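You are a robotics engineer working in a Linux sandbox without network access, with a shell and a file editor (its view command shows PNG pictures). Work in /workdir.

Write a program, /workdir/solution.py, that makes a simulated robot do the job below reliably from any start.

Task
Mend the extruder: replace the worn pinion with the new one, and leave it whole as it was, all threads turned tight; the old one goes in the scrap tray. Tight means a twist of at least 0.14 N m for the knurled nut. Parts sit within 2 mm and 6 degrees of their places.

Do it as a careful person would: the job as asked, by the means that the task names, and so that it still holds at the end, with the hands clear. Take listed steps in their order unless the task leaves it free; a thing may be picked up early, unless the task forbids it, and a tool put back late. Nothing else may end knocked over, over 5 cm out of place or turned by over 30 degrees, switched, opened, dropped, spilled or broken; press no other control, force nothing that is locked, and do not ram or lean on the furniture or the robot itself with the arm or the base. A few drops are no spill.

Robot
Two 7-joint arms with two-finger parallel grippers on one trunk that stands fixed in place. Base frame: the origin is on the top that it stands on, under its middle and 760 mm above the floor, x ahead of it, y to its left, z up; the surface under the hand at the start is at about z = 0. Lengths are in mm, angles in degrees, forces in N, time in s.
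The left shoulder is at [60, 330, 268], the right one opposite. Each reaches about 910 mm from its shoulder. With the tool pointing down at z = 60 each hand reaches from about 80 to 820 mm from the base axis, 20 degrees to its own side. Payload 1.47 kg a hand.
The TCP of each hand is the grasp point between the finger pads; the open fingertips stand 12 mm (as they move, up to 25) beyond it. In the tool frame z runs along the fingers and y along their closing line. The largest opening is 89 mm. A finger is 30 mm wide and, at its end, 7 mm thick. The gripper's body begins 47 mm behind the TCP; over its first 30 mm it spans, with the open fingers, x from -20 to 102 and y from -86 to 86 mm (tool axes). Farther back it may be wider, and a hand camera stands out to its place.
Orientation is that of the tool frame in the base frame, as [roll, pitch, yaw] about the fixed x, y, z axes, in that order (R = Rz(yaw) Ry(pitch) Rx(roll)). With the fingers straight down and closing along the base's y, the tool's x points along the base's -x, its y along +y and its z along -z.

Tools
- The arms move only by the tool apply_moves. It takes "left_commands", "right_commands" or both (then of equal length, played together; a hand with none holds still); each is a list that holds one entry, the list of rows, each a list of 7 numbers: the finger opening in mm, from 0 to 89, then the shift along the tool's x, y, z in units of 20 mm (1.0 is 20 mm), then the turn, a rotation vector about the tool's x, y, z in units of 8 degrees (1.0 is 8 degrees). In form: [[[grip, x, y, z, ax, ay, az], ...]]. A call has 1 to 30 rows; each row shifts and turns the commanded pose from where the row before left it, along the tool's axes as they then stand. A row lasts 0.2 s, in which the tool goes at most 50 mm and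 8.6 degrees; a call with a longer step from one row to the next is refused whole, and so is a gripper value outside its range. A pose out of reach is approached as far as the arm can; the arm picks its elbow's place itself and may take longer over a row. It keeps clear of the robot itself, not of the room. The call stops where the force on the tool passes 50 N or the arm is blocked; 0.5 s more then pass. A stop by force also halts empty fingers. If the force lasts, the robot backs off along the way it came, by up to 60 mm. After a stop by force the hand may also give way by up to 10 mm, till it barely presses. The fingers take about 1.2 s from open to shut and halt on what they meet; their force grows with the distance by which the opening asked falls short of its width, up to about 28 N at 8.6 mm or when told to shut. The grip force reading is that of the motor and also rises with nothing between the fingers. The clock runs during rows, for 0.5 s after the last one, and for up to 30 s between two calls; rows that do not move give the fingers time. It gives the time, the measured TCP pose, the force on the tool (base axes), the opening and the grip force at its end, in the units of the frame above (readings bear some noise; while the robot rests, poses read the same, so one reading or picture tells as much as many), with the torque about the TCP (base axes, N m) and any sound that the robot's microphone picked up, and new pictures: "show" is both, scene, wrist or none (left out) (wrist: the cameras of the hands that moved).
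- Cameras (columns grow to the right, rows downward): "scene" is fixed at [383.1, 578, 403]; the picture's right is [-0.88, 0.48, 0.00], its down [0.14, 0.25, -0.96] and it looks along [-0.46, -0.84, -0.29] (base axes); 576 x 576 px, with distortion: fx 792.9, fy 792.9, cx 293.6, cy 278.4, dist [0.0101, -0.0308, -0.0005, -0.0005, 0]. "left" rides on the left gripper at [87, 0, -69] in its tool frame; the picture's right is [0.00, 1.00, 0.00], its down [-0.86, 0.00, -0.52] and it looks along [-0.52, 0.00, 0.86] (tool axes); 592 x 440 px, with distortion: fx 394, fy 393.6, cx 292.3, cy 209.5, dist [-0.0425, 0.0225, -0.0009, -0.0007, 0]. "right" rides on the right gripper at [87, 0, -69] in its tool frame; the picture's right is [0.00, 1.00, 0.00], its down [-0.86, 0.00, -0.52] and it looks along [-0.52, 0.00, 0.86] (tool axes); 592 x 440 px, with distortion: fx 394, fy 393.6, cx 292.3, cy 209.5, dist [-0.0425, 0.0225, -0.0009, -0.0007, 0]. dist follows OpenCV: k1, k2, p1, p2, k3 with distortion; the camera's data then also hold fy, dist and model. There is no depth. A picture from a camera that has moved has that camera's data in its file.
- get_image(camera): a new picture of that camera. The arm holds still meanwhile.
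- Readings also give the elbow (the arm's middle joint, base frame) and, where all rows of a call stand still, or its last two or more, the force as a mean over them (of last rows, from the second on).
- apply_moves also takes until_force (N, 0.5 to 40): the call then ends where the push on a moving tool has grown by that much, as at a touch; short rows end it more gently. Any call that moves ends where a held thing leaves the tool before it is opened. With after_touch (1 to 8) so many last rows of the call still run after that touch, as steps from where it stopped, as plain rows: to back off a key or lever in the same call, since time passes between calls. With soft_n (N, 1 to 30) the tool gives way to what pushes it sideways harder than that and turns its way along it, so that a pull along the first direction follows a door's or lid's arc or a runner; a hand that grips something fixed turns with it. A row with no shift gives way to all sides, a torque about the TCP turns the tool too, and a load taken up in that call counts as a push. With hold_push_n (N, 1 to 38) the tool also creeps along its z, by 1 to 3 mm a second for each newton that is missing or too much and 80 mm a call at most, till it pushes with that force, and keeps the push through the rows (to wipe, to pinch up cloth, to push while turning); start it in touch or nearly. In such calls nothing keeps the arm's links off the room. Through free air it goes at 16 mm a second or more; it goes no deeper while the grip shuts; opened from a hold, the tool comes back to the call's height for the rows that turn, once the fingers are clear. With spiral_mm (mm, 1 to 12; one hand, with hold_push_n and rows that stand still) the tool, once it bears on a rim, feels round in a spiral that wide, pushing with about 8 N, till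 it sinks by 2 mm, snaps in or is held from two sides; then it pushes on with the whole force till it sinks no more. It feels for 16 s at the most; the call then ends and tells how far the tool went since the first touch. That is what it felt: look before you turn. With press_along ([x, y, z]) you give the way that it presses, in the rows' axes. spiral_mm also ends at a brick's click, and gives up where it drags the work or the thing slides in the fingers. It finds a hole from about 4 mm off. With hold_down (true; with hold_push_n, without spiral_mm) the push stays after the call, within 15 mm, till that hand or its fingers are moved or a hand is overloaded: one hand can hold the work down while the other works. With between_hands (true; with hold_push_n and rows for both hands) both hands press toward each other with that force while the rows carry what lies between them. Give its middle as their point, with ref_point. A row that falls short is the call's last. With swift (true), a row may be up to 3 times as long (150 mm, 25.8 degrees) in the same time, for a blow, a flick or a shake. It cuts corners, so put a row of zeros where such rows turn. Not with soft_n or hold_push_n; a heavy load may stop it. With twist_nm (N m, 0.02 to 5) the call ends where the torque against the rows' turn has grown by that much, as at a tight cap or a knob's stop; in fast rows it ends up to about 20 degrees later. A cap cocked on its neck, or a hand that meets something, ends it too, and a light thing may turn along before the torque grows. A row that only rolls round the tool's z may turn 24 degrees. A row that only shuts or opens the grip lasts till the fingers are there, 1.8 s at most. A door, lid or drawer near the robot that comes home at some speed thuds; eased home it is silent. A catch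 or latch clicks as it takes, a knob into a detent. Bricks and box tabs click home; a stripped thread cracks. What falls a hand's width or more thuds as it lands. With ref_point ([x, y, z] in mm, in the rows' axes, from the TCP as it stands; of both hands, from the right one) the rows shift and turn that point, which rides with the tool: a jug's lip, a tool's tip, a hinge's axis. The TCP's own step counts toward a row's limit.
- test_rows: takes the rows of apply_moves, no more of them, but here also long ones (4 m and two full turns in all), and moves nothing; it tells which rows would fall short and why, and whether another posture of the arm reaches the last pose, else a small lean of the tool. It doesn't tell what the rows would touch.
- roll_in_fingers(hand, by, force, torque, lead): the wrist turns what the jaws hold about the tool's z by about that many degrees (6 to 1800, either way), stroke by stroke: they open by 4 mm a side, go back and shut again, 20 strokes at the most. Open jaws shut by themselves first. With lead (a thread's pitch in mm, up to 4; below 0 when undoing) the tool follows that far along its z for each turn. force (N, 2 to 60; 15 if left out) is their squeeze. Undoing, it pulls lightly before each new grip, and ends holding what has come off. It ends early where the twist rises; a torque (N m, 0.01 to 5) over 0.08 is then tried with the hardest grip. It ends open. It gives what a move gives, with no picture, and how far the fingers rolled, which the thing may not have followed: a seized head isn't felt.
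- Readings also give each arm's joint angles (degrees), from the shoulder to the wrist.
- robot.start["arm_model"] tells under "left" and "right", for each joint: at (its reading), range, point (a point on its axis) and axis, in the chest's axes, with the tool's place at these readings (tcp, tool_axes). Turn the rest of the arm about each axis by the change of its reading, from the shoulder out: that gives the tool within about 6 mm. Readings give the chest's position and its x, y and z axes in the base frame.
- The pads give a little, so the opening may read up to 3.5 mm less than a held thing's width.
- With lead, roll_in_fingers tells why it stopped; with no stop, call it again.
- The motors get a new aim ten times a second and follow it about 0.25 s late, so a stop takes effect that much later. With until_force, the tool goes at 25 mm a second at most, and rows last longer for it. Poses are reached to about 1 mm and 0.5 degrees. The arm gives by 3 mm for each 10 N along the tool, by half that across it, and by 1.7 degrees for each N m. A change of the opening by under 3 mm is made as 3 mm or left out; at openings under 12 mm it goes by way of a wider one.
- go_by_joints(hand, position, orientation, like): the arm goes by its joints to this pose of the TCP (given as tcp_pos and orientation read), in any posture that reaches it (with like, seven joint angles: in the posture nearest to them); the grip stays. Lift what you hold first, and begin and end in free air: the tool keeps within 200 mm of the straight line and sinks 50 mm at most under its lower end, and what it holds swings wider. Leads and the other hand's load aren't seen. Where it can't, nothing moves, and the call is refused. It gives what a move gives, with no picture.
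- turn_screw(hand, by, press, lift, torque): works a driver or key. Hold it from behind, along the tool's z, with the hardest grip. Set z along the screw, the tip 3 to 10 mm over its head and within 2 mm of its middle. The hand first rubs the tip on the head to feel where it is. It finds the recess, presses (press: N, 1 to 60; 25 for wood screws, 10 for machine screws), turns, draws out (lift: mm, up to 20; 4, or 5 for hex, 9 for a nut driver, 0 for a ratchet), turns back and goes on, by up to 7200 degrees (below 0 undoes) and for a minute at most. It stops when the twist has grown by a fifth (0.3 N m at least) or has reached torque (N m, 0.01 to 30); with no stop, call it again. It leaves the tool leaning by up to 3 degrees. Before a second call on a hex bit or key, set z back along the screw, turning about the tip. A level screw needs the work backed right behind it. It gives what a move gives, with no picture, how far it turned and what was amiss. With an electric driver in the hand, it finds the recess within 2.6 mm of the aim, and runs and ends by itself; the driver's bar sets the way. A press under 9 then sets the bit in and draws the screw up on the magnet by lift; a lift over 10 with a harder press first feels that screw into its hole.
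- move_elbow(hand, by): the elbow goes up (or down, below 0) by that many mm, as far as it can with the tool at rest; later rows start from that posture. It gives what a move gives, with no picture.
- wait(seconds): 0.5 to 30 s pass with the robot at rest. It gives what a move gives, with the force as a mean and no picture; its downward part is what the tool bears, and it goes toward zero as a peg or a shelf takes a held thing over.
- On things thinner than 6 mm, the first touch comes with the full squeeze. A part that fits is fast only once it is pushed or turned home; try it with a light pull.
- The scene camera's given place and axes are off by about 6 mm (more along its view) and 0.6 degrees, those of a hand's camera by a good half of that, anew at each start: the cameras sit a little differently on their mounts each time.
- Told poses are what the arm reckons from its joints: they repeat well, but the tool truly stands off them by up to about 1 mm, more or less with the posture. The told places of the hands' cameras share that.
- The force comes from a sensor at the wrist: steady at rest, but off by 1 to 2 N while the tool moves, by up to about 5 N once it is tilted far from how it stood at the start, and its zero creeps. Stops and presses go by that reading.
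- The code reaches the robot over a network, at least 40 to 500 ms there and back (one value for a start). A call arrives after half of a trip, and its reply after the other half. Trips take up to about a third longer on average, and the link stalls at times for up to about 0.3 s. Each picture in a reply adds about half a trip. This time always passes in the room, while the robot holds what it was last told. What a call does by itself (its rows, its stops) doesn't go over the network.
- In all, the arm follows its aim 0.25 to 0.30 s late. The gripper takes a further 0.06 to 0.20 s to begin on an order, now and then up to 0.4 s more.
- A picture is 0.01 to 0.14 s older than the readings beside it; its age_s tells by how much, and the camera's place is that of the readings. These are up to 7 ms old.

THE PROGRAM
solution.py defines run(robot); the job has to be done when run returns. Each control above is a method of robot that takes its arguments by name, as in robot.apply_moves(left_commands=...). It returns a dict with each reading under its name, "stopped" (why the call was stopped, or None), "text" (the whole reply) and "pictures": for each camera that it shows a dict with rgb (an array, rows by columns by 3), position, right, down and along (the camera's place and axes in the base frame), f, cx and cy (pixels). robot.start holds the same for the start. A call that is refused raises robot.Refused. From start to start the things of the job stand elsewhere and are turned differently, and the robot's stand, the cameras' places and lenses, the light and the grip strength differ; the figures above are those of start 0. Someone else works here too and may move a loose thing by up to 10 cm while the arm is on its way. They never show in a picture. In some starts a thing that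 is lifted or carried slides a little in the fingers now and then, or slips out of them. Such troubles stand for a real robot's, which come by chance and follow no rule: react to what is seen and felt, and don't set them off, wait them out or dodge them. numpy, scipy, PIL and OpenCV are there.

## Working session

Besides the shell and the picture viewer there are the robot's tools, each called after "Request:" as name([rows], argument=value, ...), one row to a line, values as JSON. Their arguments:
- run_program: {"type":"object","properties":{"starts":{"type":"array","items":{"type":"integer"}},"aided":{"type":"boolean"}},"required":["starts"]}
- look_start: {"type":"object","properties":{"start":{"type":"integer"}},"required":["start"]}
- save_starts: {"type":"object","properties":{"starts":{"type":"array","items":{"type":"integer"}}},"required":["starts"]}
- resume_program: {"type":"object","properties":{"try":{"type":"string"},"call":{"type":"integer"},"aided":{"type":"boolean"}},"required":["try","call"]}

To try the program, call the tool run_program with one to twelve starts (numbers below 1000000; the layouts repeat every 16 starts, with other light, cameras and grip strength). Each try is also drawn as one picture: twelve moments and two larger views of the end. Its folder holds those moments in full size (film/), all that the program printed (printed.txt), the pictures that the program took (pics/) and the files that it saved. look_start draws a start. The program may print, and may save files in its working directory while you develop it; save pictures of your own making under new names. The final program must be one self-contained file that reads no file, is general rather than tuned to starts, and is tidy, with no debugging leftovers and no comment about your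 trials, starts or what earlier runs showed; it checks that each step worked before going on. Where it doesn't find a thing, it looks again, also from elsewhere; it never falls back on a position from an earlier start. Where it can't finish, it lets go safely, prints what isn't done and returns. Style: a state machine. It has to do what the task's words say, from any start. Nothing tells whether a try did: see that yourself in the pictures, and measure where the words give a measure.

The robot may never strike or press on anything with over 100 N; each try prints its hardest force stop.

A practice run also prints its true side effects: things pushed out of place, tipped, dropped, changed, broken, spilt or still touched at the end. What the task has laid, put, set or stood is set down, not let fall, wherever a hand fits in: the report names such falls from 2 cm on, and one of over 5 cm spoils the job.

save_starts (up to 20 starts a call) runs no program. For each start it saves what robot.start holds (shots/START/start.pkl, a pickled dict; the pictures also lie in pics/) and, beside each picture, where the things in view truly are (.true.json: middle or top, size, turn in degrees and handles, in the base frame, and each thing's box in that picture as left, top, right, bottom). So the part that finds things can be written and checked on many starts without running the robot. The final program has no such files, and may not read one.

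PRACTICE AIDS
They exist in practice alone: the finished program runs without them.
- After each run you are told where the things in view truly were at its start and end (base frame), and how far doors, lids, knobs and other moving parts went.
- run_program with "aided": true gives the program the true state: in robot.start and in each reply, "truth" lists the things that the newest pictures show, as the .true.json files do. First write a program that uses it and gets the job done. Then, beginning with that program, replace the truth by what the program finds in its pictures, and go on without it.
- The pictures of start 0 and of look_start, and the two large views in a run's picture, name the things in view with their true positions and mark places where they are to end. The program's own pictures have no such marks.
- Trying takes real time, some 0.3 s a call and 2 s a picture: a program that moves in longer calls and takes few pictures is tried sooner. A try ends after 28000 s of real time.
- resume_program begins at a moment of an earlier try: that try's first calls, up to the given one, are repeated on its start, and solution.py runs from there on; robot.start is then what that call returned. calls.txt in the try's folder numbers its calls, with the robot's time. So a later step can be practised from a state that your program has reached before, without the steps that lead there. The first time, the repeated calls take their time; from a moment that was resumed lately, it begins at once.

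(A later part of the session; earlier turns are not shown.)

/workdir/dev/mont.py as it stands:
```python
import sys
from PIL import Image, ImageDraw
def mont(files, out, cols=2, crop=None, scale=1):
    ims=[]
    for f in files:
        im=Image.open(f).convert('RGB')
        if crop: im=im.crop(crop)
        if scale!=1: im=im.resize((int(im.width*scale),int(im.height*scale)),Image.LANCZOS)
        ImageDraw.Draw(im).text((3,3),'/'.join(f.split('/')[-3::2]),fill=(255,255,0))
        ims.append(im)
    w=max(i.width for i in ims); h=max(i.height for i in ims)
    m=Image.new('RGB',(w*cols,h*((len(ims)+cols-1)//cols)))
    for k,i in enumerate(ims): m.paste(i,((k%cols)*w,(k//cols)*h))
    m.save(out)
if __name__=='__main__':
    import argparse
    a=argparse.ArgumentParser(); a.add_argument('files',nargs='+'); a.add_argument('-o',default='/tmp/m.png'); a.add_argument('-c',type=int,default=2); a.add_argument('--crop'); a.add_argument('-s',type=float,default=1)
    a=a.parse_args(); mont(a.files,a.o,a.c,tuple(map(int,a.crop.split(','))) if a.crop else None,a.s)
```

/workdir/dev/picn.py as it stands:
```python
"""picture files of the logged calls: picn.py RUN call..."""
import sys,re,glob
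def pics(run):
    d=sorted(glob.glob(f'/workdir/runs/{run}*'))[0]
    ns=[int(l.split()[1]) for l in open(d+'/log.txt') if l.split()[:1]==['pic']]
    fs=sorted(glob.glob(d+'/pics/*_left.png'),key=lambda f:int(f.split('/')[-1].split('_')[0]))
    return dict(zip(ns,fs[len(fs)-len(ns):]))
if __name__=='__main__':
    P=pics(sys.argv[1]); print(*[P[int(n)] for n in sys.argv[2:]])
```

```bash
cd /workdir && f() { grep -v "^    pic\|choose \[[0-9]*\] [0-9.]* 0.00" | grep "choose\|stopped\|close_on\|inspect\|heard\|sight <worn\| w 0.0" | grep -v "^Setback\|^!!" | sed 's/the force on the tool changed.*/TOUCH/; s/{.until_force.: \([0-9.]*\)}/uf\1/; s/hold \[[^]]*\]//; s/ \[P(.*//; s/Tz [-0-9.]*//; s/(left hand)//' | cut -c1-150; }; awk '/## DROP/{n++} n==1' runs/038_start128/log.txt | f | sed -n '2,24p'; echo; awk '/## DROP/{n++} n==1' runs/038_start141/log.txt | f | sed -n '2,24p'; echo; awk '/## DROP/{n++} n==1' runs/038_start20/log.txt | f | sed -n '2,22p';  python3 dev/mont.py $(for r in 128 141 20; do python3 dev/picn.py 038_start$r $(awk '/## DROP/{n++} n==1' runs/038_start$r/log.txt | grep -B1 "^  sight <worn" | grep "^    pic" | awk 'NR==1||NR==2||NR==4{print $2}'); done) -c 3 -s 0.8
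```

```text
  choose [20] 28.00 60 ->
  sight <worn pinion [ 181. -103.    0.] 1.9 lying >  -> True
  sight <worn pinion [ 182. -103.    0.] 1.9 lying >  -> True
    238 463.5  8 [192.5, -103.6, 39.0] [-179.7, -0.2, 2.2] F [-0.1, -0.5, 1.3]  w 27.9 J7 88.8 uf4.0  stopped in row 5 : TOUCH
  close_on <worn pinion [ 182. -103.    0.] 1.9 lying > P([ 193.  -102.6   26.5] 2 0) 28.00 -> False
  choose [20] 28.00 60 ->
  sight <worn pinion [ 190. -102.    0.] 1.9 lying >  -> True
  inspect <worn pinion [ 183. -103.    0.] -178.4 lying > [ 184. -103.    0.] -> True
  choose [20] 28.00 60 ->
  sight <worn pinion [ 189. -103.    0.] -178.4 lying >  -> True
  sight <worn pinion [ 189. -103.    0.] -178.4 lying >  -> False
    276 531.4  8 [200.4, -102.9, 39.0] [179.8, 0.0, -178.8] F [0.3, -0.2, 1.1]  w 27.9 J7 -123.6 uf4.0  stopped in row 5 : TOUCH
  close_on <worn pinion [ 189. -103.    0.] -178.4 lying > P([ 200.  -102.7   26.5] -178 0) 28.00 -> False
  inspect <worn pinion [ 183. -103.    0.] -179.0 lying > [ 182. -103.    0.] -> True
  choose [20] 28.00 60 ->
  sight <worn pinion [ 182. -103.    0.] -179.0 lying >  -> True
  sight <worn pinion [ 180. -104.    0.] -179.0 lying >  -> True
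    310 600.5  8 [190.3, -104.8, 39.0] [-180.0, 0.1, 1.2] F [-0.2, -0.2, 1.0]  w 27.9 J7 43.3 uf4.0  stopped in row 5 : TOUCH
  close_on <worn pinion [ 180. -104.    0.] -179.0 lying > P([ 191.  -103.8   26.5] 1 0) 28.00 -> False
  choose [20] 28.00 60 ->
  sight <worn pinion [ 190. -102.    0.] -179.0 lying >  -> True
  inspect <worn pinion [ 183. -103.    0.] -178.7 lying > [ 183. -103.    0.] -> True
  choose [20] 28.00 60 ->

  inspect <worn pinion [155. -13.  50.] -24.8 lying > [155. -13.  50.] -> True
  choose [20] 28.00 60 ->
  sight <worn pinion [154. -13.  50.] -24.8 lying >  -> True
  sight <worn pinion [153. -12.  50.] -24.8 lying >  -> True
    469 636.6  8 [144.2, -7.3, 94.5] [-179.9, -29.8, -25.1] F [0.4, -0.6, -0.2]  w 28.1 J7 86.4 uf4.0  stopped in row 3 : TOUCH
  close_on <worn pinion [153. -12.  50.] -24.8 lying > P([150.  -10.6  80.7] -25 30) 28.00 -> False
  choose [20] 28.00 60 ->
  sight <worn pinion [151. -12.  50.] -24.8 lying >  -> True
  sight <worn pinion [151. -11.  50.] -24.8 lying >  -> True
    479 649.6  9 [143.5, -9.5, 99.6] [179.4, -15.0, -25.0] F [-1.6, 1.0, 2.7]  w 28.1 J7 64.5 uf4.0  stopped in row 2 : TOUCH
  close_on <worn pinion [151. -11.  50.] -24.8 lying > P([148.1  -9.6  79.5] -25 15) 28.00 -> False
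  choose [20] 28.00 60 ->
  sight <worn pinion [154. -13.  50.] -24.8 lying >  -> True
  sight <worn pinion [155. -13.  50.] -24.8 lying >  -> True
    490 668.4  8 [166.0, -18.4, 94.8] [179.9, -29.8, 155.4] F [-0.2, -0.7, 0.4]  w 28.1 J7 -167.4 uf4.0  stopped in row 3 : TOUCH
  close_on <worn pinion [155. -13.  50.] -24.8 lying > P([158.  -14.4  80.7] -205 30) 28.00 -> False
  choose [20] 28.00 60 ->
  sight <worn pinion [154. -13.  50.] -24.8 lying >  -> True
  sight <worn pinion [153. -13.  50.] -24.8 lying >  -> True
    501 689.0  2 [147.3, -27.3, 101.5] [179.7, -29.9, 65.1] F [-0.2, -0.2, 0.6]  w 28.1 J7 163.5 uf7  stopped in row 2 : TOUCH
  choose [20] 28.00 60 ->
  sight <worn pinion [156. -14.  50.] -24.8 lying >  -> True
  sight <worn pinion [157. -14.  50.] -24.8 lying >  -> True

  choose [20] 28.00 60 ->
  sight <worn pinion [153.  36.   0.] 68.1 lying >  -> True
  sight <worn pinion [151.  33.   0.] 68.1 lying >  -> True
  inspect <worn pinion [155.  39.   0.] -26.8 lying > [155.  39.   0.] -> True
  choose [20] 28.00 60 ->
  sight <worn pinion [152.  35.   0.] -26.8 lying >  -> True
  sight <worn pinion [152.  33.   0.] -26.8 lying >  -> True
  inspect <worn pinion [155.  39.   0.] 48.5 lying > [155.  39.   0.] -> True
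  choose [20] 28.00 60 ->
  sight <worn pinion [151.  36.   0.] 48.5 lying >  -> True
  sight <worn pinion [151.  35.   0.] 48.5 lying >  -> True
    420 864.4  8 [158.1, 42.9, 40.3] [-179.9, -0.1, 48.3] F [0.2, -0.1, 0.7]  w 28.1 J7 122.6 uf4.0  stopped in row 4 : TOUCH
  close_on <worn pinion [151.  35.   0.] 48.5 lying > P([158.3  43.2  26.5] 49 0) 28.00 -> False
  inspect <worn pinion [155.  39.   0.] -13.9 lying > [154.  39.   0.] -> True
  choose [20] 28.00 60 ->
  sight <worn pinion [153.  35.   0.] -13.9 lying >  -> True
  sight <worn pinion [151.  33.   0.] -13.9 lying >  -> True
  inspect <worn pinion [155.  39.   0.] 70.1 lying > [155.  39.   0.] -> True
  choose [20] 28.00 60 ->
  sight <worn pinion [153.  36.   0.] 70.1 lying >  -> True
  sight <worn pinion [151.  33.   0.] 70.1 lying >  -> True
```

View /tmp/m.png

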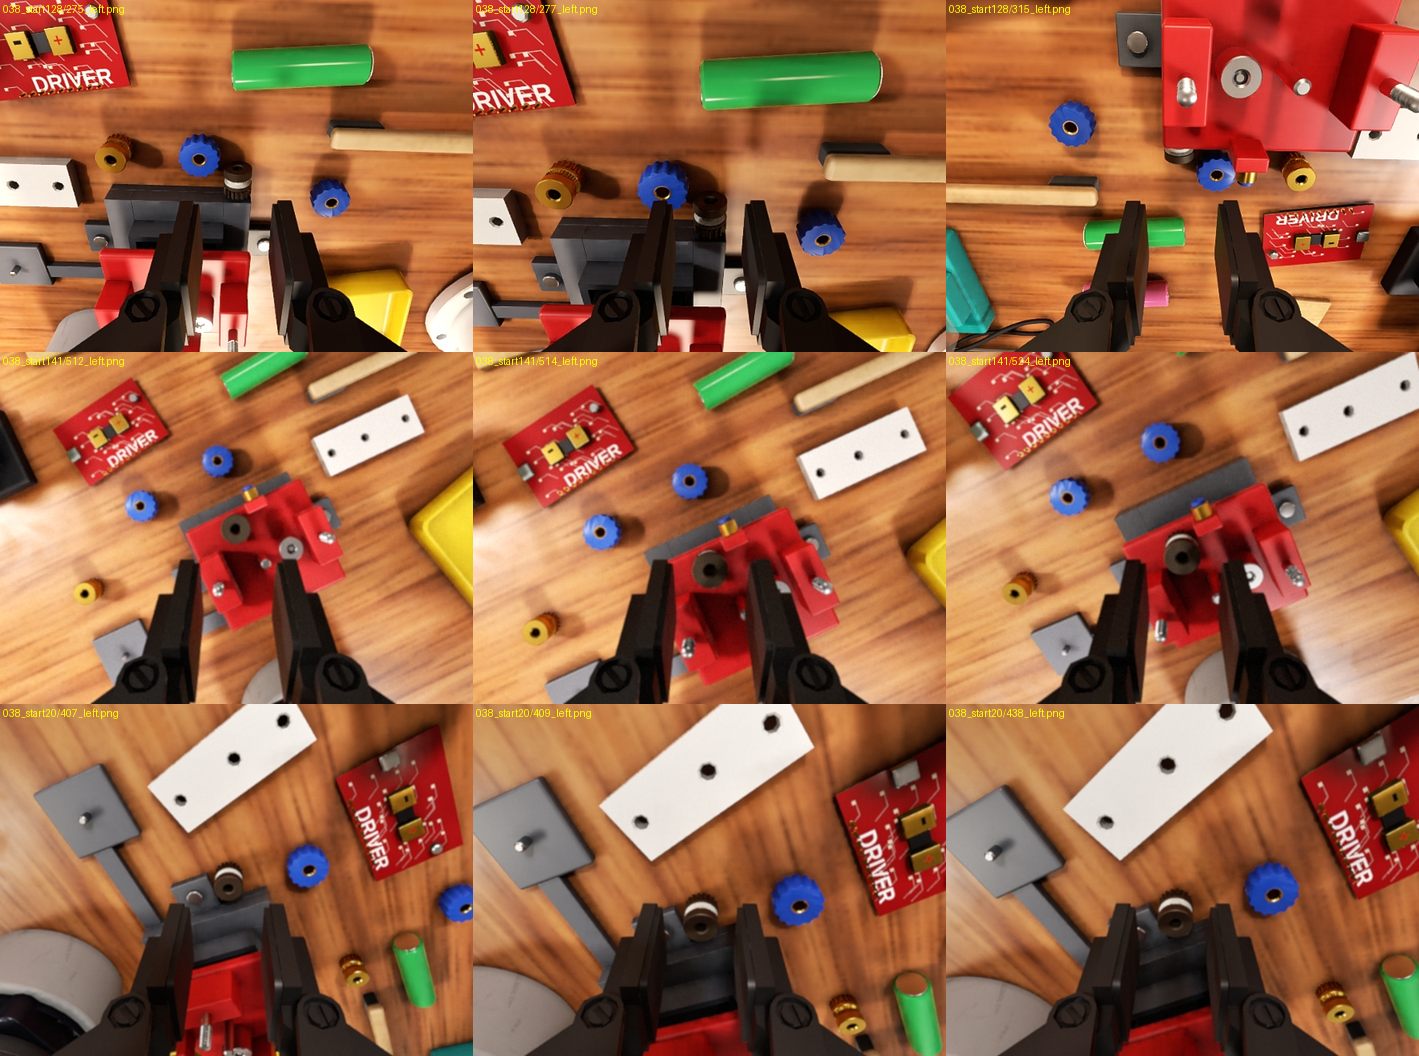

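```bash
cd /workdir; wc -l src/*.py; cat src/a_head.py; cat src/e_room.py
```

```text
   72 src/a_head.py
  195 src/b_view.py
  319 src/c_find.py
  200 src/d_hand.py
  170 src/e_room.py
  448 src/f_work.py
  419 src/g_job.py
 1823 total
"""Mend the extruder: swap its worn pinion for the new one and close it up again.

The left hand does the work, guided by its own camera and by touch; the right arm stands aside.
Lengths are in mm, angles in degrees, forces in N and twists in N m, all in the base frame.
"""
from contextlib import suppress
from dataclasses import dataclass
from enum import Enum
from itertools import combinations, groupby, product

import cv2
import numpy as np
from scipy import ndimage
from scipy.optimize import differential_evolution, least_squares
from scipy.spatial.transform import Rotation

# The extruder and its parts.
STUD_SPACING = 60.0
SHAFT_OFFSET, IDLER_OFFSET = 3.0, -13.0
NUT_SEAT, COVER_SEAT, PINION_SEAT = 76.0, 68.0, 50.0
STUD_TOP, SHAFT_TOP, NUT_REST = 84.0, 72.2, 81.0
NUT_DIAMETER, NUT_HEIGHT, NUT_BORE, NUT_HUB, NUT_KNURLS = 22.0, 14.0, 7.4, 4.0, 14
PINION_DIAMETER, PINION_HEIGHT, PINION_BORE, PINION_TEETH = 16.0, 17.0, 5.2, 18
COVER_LENGTH, COVER_WIDTH, COVER_HEIGHT, COVER_BORE = 76.0, 30.0, 8.0, 7.0
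COVER_SIZE = np.array([COVER_LENGTH, COVER_WIDTH, COVER_HEIGHT])
TRAY_LENGTH, TRAY_WIDTH, TRAY_RIM, TRAY_FLOOR = 102.0, 82.0, 22.0, 4.0
# The open extruder as boxes of (along, across, length, width, top): plate, posts, studs, guides, idler, shaft.
EXTRUDER_BOXES = [(0, 0, 78, 64, PINION_SEAT), (-30, 0, 14, 28, COVER_SEAT), (30, 0, 14, 28, COVER_SEAT),
                  (-30, 0, 6, 6, STUD_TOP), (30, 0, 6, 6, STUD_TOP), (-6, -34, 12, 16, 66), (-6, 34, 12, 16, 66),
                  (IDLER_OFFSET, 0, 12, 12, 65), (SHAFT_OFFSET, 0, 5, 5, SHAFT_TOP)]
THREAD_PITCH = 0.8
TWIST_FELT, TWIST_NEEDED, TWIST_AIM = 0.08, 0.14, 0.21

# The hand, in its tool frame.
FINGER_REACH, FINGER_HALF_WIDTH = 25.0, 15.0
NARROW_OPENING = 22.0
CAMERA_PLACE = np.array([87.0, 0.0, -69.0])
LEFT_SHOULDER, RIGHT_SHOULDER = np.array([60.0, 330.0, 268.0]), np.array([60.0, -330.0, 268.0])
WORK_AREA = np.array([[-45.0, -400.0], [400.0, 290.0]])
LOW_AIR, GEAR_HEIGHT = 135.0, 170.0
TIME_ALLOWED = 3000.0
ALL_YAWS = range(0, 360, 15)
UP = np.array([0.0, 0.0, 1.0])


def heading(angle):
    """The level unit vector at this angle from the base's x axis."""
    return np.array([np.cos(np.radians(angle)), np.sin(np.radians(angle)), 0.0])


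def angle_of(vector):
    return float(np.degrees(np.arctan2(vector[1], vector[0])))


def wrap(angle, period=360.0):
    return (angle + period / 2) % period - period / 2


def gap(a, b):
    """The level distance between two points."""
    return float(np.hypot(a[0] - b[0], a[1] - b[1]))


def at_height(point, z):
    return np.array([point[0], point[1], z], float)


def beyond_rectangle(offsets, yaw, length, width):
    """How far these offsets from a level rectangle's middle lie outside it (below 0: inside)."""
    return np.maximum(np.abs(offsets @ heading(yaw)) - length / 2, np.abs(offsets @ heading(yaw + 90)) - width / 2)


# ---------------------------------------------------------------------------------------------
# The bench
# ---------------------------------------------------------------------------------------------

class Part:
    """A loose part. `place` is the middle of its underside; `yaw` is the way that its long side points.

    `breadth` and `rise` are its width and half its height as it now stands or lies; `slope` is that of its length.
    """

    def __init__(self, name, length, width, height, grip_depth, play):
        self.name, self.length, self.width, self.height = name, length, width, height
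        self.grip_depth, self.play = grip_depth, play
        self.fitted, self.lost = True, False
        self.yaw, self.hold, self.hold_yaw = 0.0, None, 0.0
        self.stand(None)

    def stand(self, place):
        self.place, self.lying, self.inverted = place, False, False
        self.breadth, self.rise, self.slope = self.width, self.height / 2, 0.0

    def tumble(self, middle, axes):
        """Take the part to be a box that lies with these axes."""
        size = (self.length, self.width, self.height)
        self.lying, self.yaw, self.slope = True, angle_of(axes[:, 0]), axes[2, 0] / np.hypot(*axes[:2, 0])
        self.breadth, self.rise = np.abs(heading(self.yaw + 90) @ axes) @ size, np.abs(axes[2]) @ size / 2
        self.place = middle - self.rise * UP

    @property
    def upright(self):
        return not self.lying and not self.inverted

    @property
    def opening(self):
        return self.breadth + 2 * self.play

    @property
    def widths(self):
        """The least and the most that the fingers may read when they grip the part."""
        sizes = (self.width, self.height) if self.lying else (self.width,)
        return min(sizes) - 2.5, max(sizes) + 2

    @property
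    def middle(self):
        return self.place + self.rise * UP

    @property
    def top(self):
        return self.place + 2 * self.rise * UP


def hand_points(opening, load):
    """Points on the outside of the hand and of what it holds, in the tool frame."""
    knuckles = 56 + 0.36 * opening
    points = [(x, side * (opening / 2 + out), z) for side in (-1, 1) for x in (-15, -7, 0, 7, 15)
              for out, z in ((1, 25), (7, 25), (10, 10), (14, -10), (22, -30))]
    points += product((-18, 0, 18), np.linspace(-knuckles, knuckles, 9), (-47, -70))
    points += product((60, 80, 102), (-24, 0, 24), (-47, -90))
    points += [(*(heading(turn)[:2] * radii), z) for turn in range(0, 360, 20) for radii, z in
               (((40, 56), -77), ((40, 56), -105), ((48, 56), -135), ((52, 52), -180), ((65, 65), -240))]
    if load is not None:
        points += [(load.hold[0] + x * load.length / 2, y * load.width / 2, load.hold[2] + load.rise)
                   for x in np.linspace(-1, 1, 7) for y in (-1, 0, 1)]
    return np.array(points)


class Bench:
    """A map of what stands on the bench and how high it may be."""
    STEP = 2.0

    def __init__(self, parts):
        self.grid = bench_grid(3.0, self.STEP)
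        self.clutter = np.zeros(self.grid.shape[:2])
        self.parts = parts
        self.extruder = None
        self.tray = None
        self.kept_free = {}
        self.bumps = []

    def beyond(self, middle, yaw, length, width):
        return beyond_rectangle(self.grid - middle, yaw, length, width)

    def learn(self, views):
        """Map the clutter: it reaches up as far as the views show no bare wood behind it.

        The tray is tracked by itself. Bulky gear ahead gets a wide berth, for its clear lids do not show.
        """
        solid = bare_share(views, self.grid) < 0.5
        solid &= self.beyond(*self.tray, TRAY_LENGTH, TRAY_WIDTH) > 5
        solid = ndimage.grey_closing(ndimage.grey_opening(solid, 3), 3)
        bulky = (ndimage.distance_transform_edt(solid) * self.STEP > 42) & (self.grid[..., 0] > 220)
        self.clutter = 9.0 * solid
        for z in range(12, 80, 9):
            solid = solid & ndimage.grey_closing(bare_share(views, bench_grid(z, self.STEP)) < 0.1, 9)
            self.clutter[solid] = z + 5
        if bulky.any():
            self.clutter[ndimage.distance_transform_edt(~bulky) * self.STEP < 75] = GEAR_HEIGHT

    def from_gear(self, point):
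        """The level distance from a point to the berth round the bulky gear."""
        return np.linalg.norm((self.grid[self.clutter == GEAR_HEIGHT] - point)[:, :2], axis=1).min(initial=np.inf)

    def set_apart(self, part):
        """Take a part out of the clutter, to be tracked by itself."""
        self.clutter[self.beyond(part.place, part.yaw, part.length, part.width) < 5] = 0

    def loose(self, but=None):
        return [part for part in self.parts if part is not but and not part.fitted and not part.lost]

    def heights(self, but=None, detailed=False):
        """The map of heights, without one part. Unless it is wanted in detail, the extruder is one block."""
        heights, parts = self.clutter.copy(), self.loose(but)
        if detailed:
            middle, yaw = self.extruder
            heights[(self.beyond(middle, yaw, 110, 100) < 0) & (heights > 25)] = 25
            for along, across, length, width, top in EXTRUDER_BOXES:
                place = middle + along * heading(yaw) + across * heading(yaw + 90)
                heights[self.beyond(place, yaw, length, width) < 0] = top
            parts += [part for part in self.parts if part.fitted]
        elif self.extruder:
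            heights[self.beyond(*self.extruder, 84, 72) < 0] = 66
            heights[self.beyond(*self.extruder, 84, 32) < 0] = NUT_SEAT + NUT_HEIGHT
        if self.tray:
            beyond = self.beyond(*self.tray, TRAY_LENGTH, TRAY_WIDTH)
            heights[beyond < 0] = TRAY_RIM
            heights[beyond < -5] = TRAY_FLOOR - 1
        for part in parts:
            inside = self.beyond(part.place, part.yaw, part.length, part.width) < 1
            heights[inside] = np.maximum(heights[inside], part.top[2])
        return ndimage.maximum_filter(heights, 3)

    def at(self, image, points):
        """The values of a map under these points."""
        cells = np.round((points - self.grid[0, 0])[..., :2] / self.STEP).astype(int)
        return image[np.clip(cells[..., 1], 0, image.shape[0] - 1), np.clip(cells[..., 0], 0, image.shape[1] - 1)]

    def intrusion(self, heights, pose, points, margin=0.0, above=-np.inf):
        """How deep the points of a hand at this pose would reach into things, summed up over those above a height."""
        points = pose.place + points @ pose.axes.T
        return float(np.maximum(self.at(heights, points) + margin - points[:, 2], 0)[points[:, 2] > above].sum())

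    def bumps_near(self, pose):
        """How often the hand has met something at about this pose; nearer bumps count for more."""
        return sum(max(0, 1.5 - gap(pose.place, bump.place) / 27) * max(0, 1 - abs(wrap(pose.yaw - bump.yaw)) / 70)
                   for bump in self.bumps)

    def room(self, but):
        """The map of the distance to the nearest thing, with space for the fingers round the loose parts."""
        taken = self.heights(but) > 0
        for other in self.loose(but):
            taken |= self.beyond(other.place, other.yaw, other.length, other.width) < 10
        for other, pose in self.kept_free.items():
            if other is not but and other.fitted:
                taken |= self.beyond(pose.place, pose.yaw, other.length, other.opening) < 6
        return ndimage.distance_transform_edt(np.pad(~taken, 1))[1:-1, 1:-1] * self.STEP

    def free_spots(self, part):
        """The (cost, spot, yaw) of bare places near the extruder with room for a part and the fingers."""
        room, offsets = self.room(but=part).astype(np.float32), level_grid(np.zeros(3), 44, self.STEP)
        away = [np.linalg.norm((self.grid - point)[..., :2], axis=2)
                for point in (LEFT_SHOULDER, RIGHT_SHOULDER, np.zeros(3), self.extruder[0])]
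        handy = (away[0] > 235) & (away[1] > 200) & (away[2] > 130) & (np.abs(self.grid[..., 0] - 160) < 150)
        for yaw in ALL_YAWS:
            footprint = np.minimum(beyond_rectangle(offsets, yaw, part.length, part.width),
                                   beyond_rectangle(offsets, yaw, 26, part.opening + 8)) < 0
            clearance = cv2.erode(room, footprint.astype(np.uint8))
            cost = np.where(handy & (clearance > 0), away[3] / 5 + 4 * np.maximum(0, 12 - clearance), 200)
            for spot in peaks(-cost, self.grid, -120, 20):
                yield self.at(cost, spot), at_height(spot, 0.0), yaw
```

```bash
cd /workdir; cat src/f_work.py
```

```text
# ---------------------------------------------------------------------------------------------
# Skills: going, looking, taking and putting
# ---------------------------------------------------------------------------------------------

TIP_FROM, TIP_TO = 45.0, -20.0
HOPELESS = 1500.0
OVERHANG = 28.0
EXTRUDER_FLOORS = (0.0, 25.0, PINION_SEAT, COVER_SEAT, NUT_SEAT, STUD_TOP)
SURVEY = [((250, 130, 380), -20, 12), ((290, -10, 350), 0, 10), ((230, -150, 370), -20, 15),
          ((120, -130, 370), -90, 22), ((130, 110, 330), -135, 25)]
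CLOSE_VIEWS = [(-135, 0, 25, 150), (-90, 10, 10, 145), (-45, 15, 10, 160), (0, 0, 25, 140), (45, 0, 25, 150)]


def survey_poses():
    return [Pose.putting(CAMERA_PLACE, np.array(camera, float), yaw, tilt) for camera, yaw, tilt in SURVEY]


def grip_point(part, tilt):
    """Where the part's middle is to lie in the tool frame. A leaning finger takes it with its low corner."""
    if tilt == 0 and not part.lying:
        return np.array([0, 0, FINGER_REACH - part.grip_depth + part.height / 2])
    lean, rise = np.radians(abs(tilt)), min(part.rise, NUT_DIAMETER / 2) - 1.5
    run = min(rise / np.tan(2 * lean + 1e-6), FINGER_HALF_WIDTH * np.cos(lean))
    return np.array([np.copysign(1, tilt) * (run * np.cos(lean) + rise * np.sin(lean) - FINGER_HALF_WIDTH), 0,
                     FINGER_REACH + run * np.sin(lean) - rise * np.cos(lean)])


class Worker:
    """The hand, the bench and the parts, with the skills that the job is made of."""

    def __init__(self, robot):
        self.hand = Hand(robot)
        self.nuts = [Part("nut", NUT_DIAMETER, NUT_DIAMETER, NUT_HEIGHT, grip_depth=12, play=5) for _ in range(2)]
        self.cover = Part("cover", COVER_LENGTH, COVER_WIDTH, COVER_HEIGHT, grip_depth=6.5, play=6)
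        self.worn, self.new = (Part(name, PINION_DIAMETER, PINION_DIAMETER, PINION_HEIGHT, grip_depth=9, play=6)
                               for name in ("worn pinion", "new pinion"))
        self.new.fitted, self.new.lost = False, True
        self.bench = Bench([*self.nuts, self.cover, self.new, self.worn])

    @property
    def lengthwise(self):
        """The hand's yaw whose fingers close across the extruder."""
        return wrap(self.bench.extruder[1] + 90, 180) - 90

    def is_backward(self, part, hold_yaw):
        """Whether a part that is held so would have its shaft hole at the wrong end over the extruder."""
        turned = abs(wrap(self.lengthwise + hold_yaw - self.bench.extruder[1])) > 90
        return part is self.cover and not part.lying and turned

    def on_extruder(self, along, z):
        middle, yaw = self.bench.extruder
        return at_height(middle + along * heading(yaw), z)

    def seat(self, part):
        """Where a part rests when it is slid onto its pins."""
        if part in self.nuts:
            return self.on_extruder(STUD_SPACING * (self.nuts.index(part) - 0.5), NUT_REST)
        return self.on_extruder(0, COVER_SEAT) if part is self.cover else self.on_extruder(SHAFT_OFFSET, PINION_SEAT)

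    def is_seated(self, part):
        seat = self.seat(part)
        askew = part is self.cover and (part.rise > 7 or abs(wrap(part.yaw - self.bench.extruder[1], 180)) > 8)
        return gap(part.place, seat) < 4.5 and part.place[2] < seat[2] + 4 and not askew

    # Going

    def route(self, goal, then=(), opening=None):
        """The lowest way to a pose that is clear of the bench and in reach, or None."""
        hand, start = self.hand, self.hand.pose
        heights, points = self.bench.heights(but=hand.load), hand_points(hand.width, hand.load)
        for level in range(40, 230, 10):
            ends = [Pose(at_height(end.place, max(level, end.place[2])), end.yaw, end.tilt) for end in (start, goal)]
            if not any(self.bench.intrusion(heights, pose, points, 10) for pose in ends[0].steps_to(ends[1], 15, 10)):
                break
        middle = Pose(np.array([190.0, 0.0, max(level, 160)]), (start.yaw + goal.yaw) / 2, 10.0)
        risen = [Pose(at_height(end.place, max(140, end.place[2])), end.yaw, end.tilt) for end in ends]
        inward = Pose(risen[0].toward(middle, 0.3).place, start.yaw, start.tilt)
        for way in ([*ends, goal], [risen[0], middle, risen[1], goal], [inward, middle, risen[1], goal]):
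            if hand.reaches([*way, *then], opening):
                return way
        return None

    def travel(self, goal):
        way = self.route(goal)
        if way is None:
            raise Trouble("there is no clear way for the arm")
        self.hand.move(*way)

    def choose(self, options, opening, standoff, but=None, then=lambda pose: []):
        """Of (cost, pose) options, the best that is clear and in reach, and the way to its standoff.

        `then` gives, for a pose, further poses that the hand is to take from there.
        """
        bench, points, yaw = self.bench, hand_points(opening, None), self.hand.pose.yaw
        perched = but not in (None, self.hand.load) and but.place[2] > 40
        heights = bench.heights(but, detailed=perched)
        overhangs = cv2.dilate(heights, disc(OVERHANG / bench.STEP))

        def trouble(pose):
            return (bench.intrusion(heights, pose, points, 1) * (4 if perched else 1) + 100 * bench.bumps_near(pose)
                    + 0.08 * bench.intrusion(overhangs, pose, points, above=95 if perched else 45))

        plans = [(cost + abs(pose.yaw - yaw) / 60, [pose, *then(pose)]) for cost, pose in options]
        plans = [(cost + sum(map(trouble, poses)), poses) for cost, poses in plans
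                 if all(abs(pose.yaw - pose.bearing) < 163 for pose in poses)]
        for cost, poses in sorted(plans, key=lambda plan: plan[0]):
            way = cost < HOPELESS and self.route(poses[0].backed(standoff), poses, opening)
            if way:
                return poses[0], way
        raise Trouble("there is no clear pose for the hand")

    # Looking

    def look(self, target, distance=165.0, tilt=20.0, unlike=()):
        """A view of a point, if possible from another side than the views given, and from high up near bulky gear."""
        sight_line = np.array([-np.sin(np.radians(20)), 0, np.cos(np.radians(20))])
        sides = [angle_of(-view.told_axes[:, 1]) for view in unlike]
        options = [(abs(lean - tilt) + 2.5 * farther + sum(max(0, 110 - abs(wrap(yaw - side))) for side in sides),
                    Pose.putting(CAMERA_PLACE + (distance + farther) * sight_line, target, yaw, lean))
                   for yaw, lean, farther in product(range(0, 360, 30), (0, 10, 20, 30, 40), (0, 60))]
        options = [(cost, pose) for cost, pose in options
                   if pose.place[2] > 125 or self.bench.from_gear(pose.place) > 70]
        with suppress(OutOfReach):
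            self.hand.move(*self.choose(options, self.hand.width, 0.0)[1])
        return self.hand.view()

    def survey(self):
        """Views of the whole bench."""
        views = []
        for pose in survey_poses():
            way = self.route(pose)
            if way:
                self.hand.move(*way, step=45)
                views.append(self.hand.view())
        return views

    def spots(self, part, views, floors, least=0.1):
        """The places on floors of these heights where the views show a spot of a round part's colour."""
        feature = bluish if part in self.nuts else brassiness if part is self.new else dullness
        rise = part.rise + 3
        return [spot - rise * UP for spot in find_spots(views, feature, np.add(floors, rise), part.width / 2, least)]

    def sight(self, part, view, within=14.0):
        """Correct a part's place from a view if it shows near where it is thought to be."""
        top, yaw = part.top, part.yaw
        if part is self.cover and part.lying:
            sightings = []
        elif part is self.cover:
            found, yaw = fit_cover(view, top, yaw) or find_cover(view, top[2]) or (None, yaw)
            sightings = [found]
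        elif part.lying or part is self.worn or part is self.new and part.fitted:
            sightings = self.spots(part, [view], [part.place[2]])
        elif part is self.new:
            sightings = [find_upright_pinion(view, top, top[2], within)]
        else:
            sightings = find_nuts(view, top[2])
        sightings = [found for found in sightings if found is not None and gap(found, top) < within]
        if sightings:
            part.place, part.yaw = at_height(min(sightings, key=lambda found: gap(found, top)), part.place[2]), yaw
        return bool(sightings)

    def confirm(self, part, within):
        """Whether a part shows where it is thought to be: from here, or else from one of two other sides."""
        views = [self.hand.view()]
        while not self.sight(part, views[-1], within):
            if len(views) == 3:
                return False
            views.append(self.look(part.top, distance=150, unlike=views))
        return True

    def inspect(self, part, guess):
        """Look at a guessed place from several sides; if the part is there, learn just how it stands or lies."""
        views, sightings = [], []
        part.stand(guess)
        while len(views) < 3 and len(sightings) < 2:
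            views.append(self.look(part.top, tilt=5, unlike=views))
            if part is not self.worn and self.sight(part, views[-1], within=22):
                sightings.append((views[-1], views[-1].project(part.top)))
        if len(sightings) == 2:
            floor = triangulate(sightings)[2] - part.height
            top = part.height + (floor if floor > 3 else 0.0)
            tops = [(view, view.locate(pixel, top)) for view, pixel in sightings]
            part.place = np.mean([point for _, point in tops], axis=0) - part.height * UP
            if part is not self.cover and floor < 3:
                part.inverted = (shows_hub if part in self.nuts else shows_teeth)(tops)
            if part is not self.cover or floor < 3 or self.is_seated(part):
                return True
        if part is self.cover:
            found = find_tumbled_cover(views, part.top)
            if found:
                part.tumble(*found)
            return bool(found)
        part.lying, part.rise = True, part.width / 2
        beneath = [other for other in self.bench.loose(but=part) if gap(other.place, guess) < other.length / 2]
        floors = [guess[2], *(other.top[2] for other in beneath)]
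        spots = [spot for spot in self.spots(part, views, floors, least=0.3) if gap(spot, guess) < 15]
        if spots:
            part.place = spots[0]
            part.yaw = (way_to_hub if part in self.nuts else way_to_teeth)(views, part.middle)
        return bool(spots)

    def guesses(self, part, views, floors, last):
        """The places where the views hint at a part, likeliest first. Floors above the bench are the extruder's."""
        if part is self.cover:
            places = [found[0] - part.height * UP for floor, view in product(floors, views)
                      if (found := find_cover(view, floor + part.height))]
        else:
            places = self.spots(part, views, floors)
        places = [place for place in places if place[2] < 1 or gap(place, self.bench.extruder[0]) < 55]
        places.sort(key=lambda place: self.bench.at(self.bench.clutter, place) > place[2] + 50)
        if part is self.cover:
            places = places[:1] + [point - part.height * UP for point in find_white_things(views, last)]
        return [place for place in places if self.bench.at(self.bench.clutter, place) < GEAR_HEIGHT]

    def is_over_extruder(self, place):
        return gap(place, self.bench.extruder[0]) < 70 and place[2] > 25

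    def find(self, part, views=None):
        """Search for a part: in the views given or near where it was, then all over the bench.

        Where something stood on the bench from the outset, it is looked for last.
        """
        last, part.lost = part.place, True
        perched = last is not None and self.is_over_extruder(last)
        floors = EXTRUDER_FLOORS if perched else (0.0,)
        taken = [other.place for other in (*self.nuts, self.worn, self.new) if not other.lost]
        taken.append(self.on_extruder(IDLER_OFFSET, PINION_SEAT))

        def is_free(place, among_clutter):
            if part is self.cover:
                return True
            cluttered = place[2] < 1 and self.bench.at(self.bench.clutter, place) > 0
            return (among_clutter or not cluttered) and all(np.linalg.norm(place - other) > 10 for other in taken)

        def look_round():
            nearby = []
            while len(nearby) < 3:
                nearby.append(self.look(at_height(last, 40 * perched), distance=250, tilt=5, unlike=nearby))
            return nearby

        tried = []
        for search, among_clutter in ((lambda: views or look_round(), last is None), (self.survey, last is None),
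                                      (self.survey, True)):
            guesses = [guess for guess in self.guesses(part, search(), floors, last) if is_free(guess, among_clutter)]
            for guess in sorted(guesses, key=lambda place: sum(gap(place, other) < 10 for other in tried) > 1)[:2]:
                if self.inspect(part, guess) and is_free(part.place, among_clutter):
                    part.lost = False
                    return
                tried.append(guess)
        part.place = last
        raise Trouble(f"the {part.name} is not to be found")

    def find_tray(self, views=None):
        """Find the scrap tray: in the views given or near where it was, then all over the bench."""
        for search in (lambda: views or [self.look(self.bench.tray[0], distance=280)], self.survey, self.survey):
            pictures = search()
            for group in (pictures, *([view] for view in pictures)):
                if found := find_tray(group):
                    self.bench.tray = found
                    return
        raise Trouble("the scrap tray is not to be found")

    # Taking and putting

    def grasps(self, part):
        """The (cost, pose) options for taking a loose part; where it is hemmed in, the fingers stand off its middle."""
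        if part is self.cover:
            along = heading(part.yaw) + part.slope * UP
            return [(3 * tilt + (20 + abs(run) if run else 0) + 30 * self.is_backward(part, turn),
                     Pose.putting(grip_point(part, tilt), part.middle + run * along, part.yaw + turn, tilt))
                    for run, turn, tilt in product(range(-36, 37, 12), (0, 180), (0, 15, 30))]
        if part.lying:
            turns = (0, 180) if part in self.nuts else (0, 90, 180, 270)
            ways = [(30 + tilt + turn % 180 / 9, part.yaw + turn, tilt) for turn in turns for tilt in (0, 15, 30)]
            if part is not self.worn:
                ways.append((0, part.yaw, TIP_FROM))
        else:
            leans = [(0, 0), (40, 30), (45, 15), (60, -15)] + ([(-60, TIP_FROM)] if part.inverted else [])
            ways = [(cost, yaw, tilt) for yaw in ALL_YAWS for cost, tilt in leans]
        return [(cost + 6 * abs(run), Pose.putting(grip_point(part, tilt), part.middle + run * heading(yaw), yaw, tilt))
                for cost, yaw, tilt in ways for run in ((0,) if tilt else (0, -11, 11))]

    def pulls_back(self, lift, rest_force):
        """Raise the hand a little; returns whether what it holds is still fast."""
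        hand = self.hand
        hand.play(hand.rows_through([hand.pose.shifted(lift * UP)], 2, 5) + hand.still(3))
        return hand.read("contact_force")[2] < rest_force - 1.6

    def sticks(self, rest_force):
        return self.pulls_back(3, rest_force - 1) and self.pulls_back(3, rest_force - 1)

    def close_on(self, part, pose, opening):
        """From just behind a grasp pose, feel in and grip; without the part, let go and back out.

        Fingers that stop short still grip a loose part if they reach far enough down it; it is tried with a pull.
        """
        hand, loose_cover = self.hand, part is self.cover and not part.fitted
        hand.open(opening)
        rest_force = hand.read("contact_force")[2]
        short = hand.feel(pose, force=4.0, step=2.5) and np.linalg.norm(hand.pose.place - pose.place) > 1.5
        enough = not short or loose_cover or not part.fitted and hand.lowest < part.top[2] - 6
        if short and enough:
            hand.move(hand.pose.backed(1.0))
        if enough and hand.grip(part):
            part.hold, part.hold_yaw = hand.to_tool(part.middle) * (1, 0, 1), part.yaw - hand.pose.yaw
            if not ((short or loose_cover) and self.sticks(rest_force)):
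                return True
        self.bench.bumps.append(pose)
        hand.open(opening)
        hand.retreat(40)
        return False

    def pick(self, part):
        """Take a loose part, looking at it up to the last moment; a tumbled cover is taken as it was last seen."""
        hand, confirmed = self.hand, False
        for _ in range(6):
            hand.open(part.opening)
            grasp, way = self.choose(self.grasps(part), part.opening, 60, but=part)
            hand.move(*way)
            planned, tool_point = part.place, (part.middle - grasp.place) @ grasp.axes
            blind = confirmed or part is self.cover and part.lying
            for standoff in (26, 18):
                if not (self.sight(part, hand.view()) or blind) or gap(part.place, planned) > 6:
                    self.find(part)
                    confirmed = gap(part.place, planned) < 2
                    break
                yaw = grasp.yaw + (wrap(part.yaw - grasp.yaw, 180) if part is self.cover else 0)
                grasp = Pose.putting(tool_point, part.middle, yaw, grasp.tilt)
                hand.move(grasp.backed(standoff + max(0, part.rise - 12)))
            else:
                if self.close_on(part, grasp, part.opening):
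                    self.check_hold(part)
                    hand.move(hand.pose.shifted(12 * UP), step=10)
                    return grasp
                view, confirmed = hand.view(), False
                for neighbour in self.bench.loose(but=part):
                    self.sight(neighbour, view, within=28)
                if blind:
                    self.find(part)
        raise Trouble(f"the {part.name} could not be picked up")

    def check_hold(self, part):
        """Measure where an upright part sits in the fingers; returns how far it is seen to have slid."""
        hand = self.hand
        part.place, part.yaw = hand.from_tool(part.hold) - part.rise * UP, hand.pose.yaw + part.hold_yaw
        if part.lying or part is self.worn or not self.sight(part, hand.view()):
            return 0.0
        before, part.hold = part.hold, hand.to_tool(part.middle)
        return float(np.linalg.norm(part.hold - before))

    def lower(self, part, pose, way, opening):
        """Carry a part along a way, lower it till it touches and let go. A cover on edge is nudged flat."""
        hand, doubt = self.hand, 16 if part is self.cover and part.lying else 0
        hand.move(*way, pose.backed(9 + doubt))
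        if not hand.feel(pose.shifted(-(8 + doubt) * UP)):
            raise Trouble(f"the {part.name} finds nothing to stand on")
        part.place, part.yaw = at_height(hand.from_tool(part.hold), 0.0), hand.pose.yaw + part.hold_yaw
        on_edge = part is self.cover and hand.width < part.width / 2
        hand.open(opening)
        if on_edge:
            hand.move(hand.pose.shifted((part.width - 6 - hand.lowest) * UP), step=8)
            hand.feel(hand.pose.shifted((opening / 2 + 10) * hand.axes[:, 1]), force=5, step=4)
        hand.retreat(60)

    def set_down_options(self, part, tilt):
        """The (cost, pose) options for setting down the part in the hand."""
        rise = np.hypot(part.width, part.height) / 2 + 2 if tilt == TIP_TO else part.rise
        return [(cost, Pose.putting(part.hold, spot + rise * UP, yaw, tilt))
                for cost, spot, yaw in self.bench.free_spots(part)]

    def put_down(self, part, tilt, then=lambda pose: []):
        """Set the part in the hand down on a free spot."""
        self.lower(part, *self.choose(self.set_down_options(part, tilt), part.opening, 35, part, then), part.opening)

    def park(self, part):
        """Set a part aside upright and see that it stands."""
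        self.put_down(part, round(self.hand.pose.tilt / 5) * 5)
        if not self.sight(part, self.hand.view()):
            self.find(part)

    def rearrange(self, part, grasp):
        """Put the part in the hand down so that the next grasp is a better one.

        A fallen round part is tipped over, or laid where that can be done. A cover that is held on edge is
        placed by where its middle will be once it has been nudged flat.
        """
        def next_grasp(turn, tilt):
            def poses(pose):
                after = Pose.putting(grip_point(part, tilt), pose.place + pose.axes @ part.hold, pose.yaw + turn, tilt)
                return [pose.backed(50), after.backed(60), after]
            return poses

        if part is self.cover and part.lying:
            part.breadth = part.width
            if self.hand.width < part.width / 2:
                part.hold[1] = (part.width + part.height) / 2
            return self.park(part)
        if grasp.tilt == TIP_FROM:
            self.put_down(part, TIP_TO)
        elif part.lying:
            self.put_down(part, grasp.tilt, next_grasp(part.hold_yaw, TIP_FROM))
        else:
            self.put_down(part, grasp.tilt, next_grasp(180 * self.is_backward(part, part.hold_yaw), 0))
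        if not self.inspect(part, part.place):
            self.find(part)

    def set_out(self, part):
        """Move a loose part until it stands upright on the bench where the upright hand can take it by its middle."""
        for _ in range(7):
            if part.place[2] < 15 and part.upright:
                grasp, _ = self.choose(self.grasps(part), part.opening, 60, part)
                if not grasp.tilt and gap(grasp.place, part.place) < 1:
                    return
            self.rearrange(part, self.pick(part))
        raise Trouble(f"the {part.name} could not be stood upright")

    def fetch(self, part):
        """End up holding a loose part upright, by its middle and the right way round, in the upright hand."""
        for _ in range(7):
            grasp = self.pick(part)
            centred = not grasp.tilt and np.linalg.norm(part.hold - grip_point(part, 0)) < 4
            if part.upright and centred and not self.is_backward(part, part.hold_yaw):
                return
            self.rearrange(part, grasp)
        raise Trouble(f"the {part.name} could not be taken upright")

    def slide_on(self, part, seat, pin_top, yaw):
        """Lower the part in the hand over its pins down to its seat; returns whether it got there."""
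        hand = self.hand

        def over(z):
            return Pose.putting(part.hold, at_height(seat, z + part.rise), yaw)

        self.travel(over(max(pin_top, STUD_TOP) + 14))
        if self.check_hold(part) > 2.0:
            return False
        hand.move(over(pin_top + 3))
        goal = over(seat[2])
        hand.feel(goal.shifted(-2.5 * UP), step=1.2)
        if hand.pose.place[2] > goal.place[2] + 1.5:
            hand.play(hand.still(3), hold_push_n=6, spiral_mm=4)
        if abs(hand.pose.place[2] - goal.place[2]) < 1.5:
            part.place = at_height(hand.from_tool(part.hold), seat[2])
            return True
        hand.move(hand.pose.shifted((STUD_TOP + 10 - seat[2]) * UP), step=8)
        return False
```

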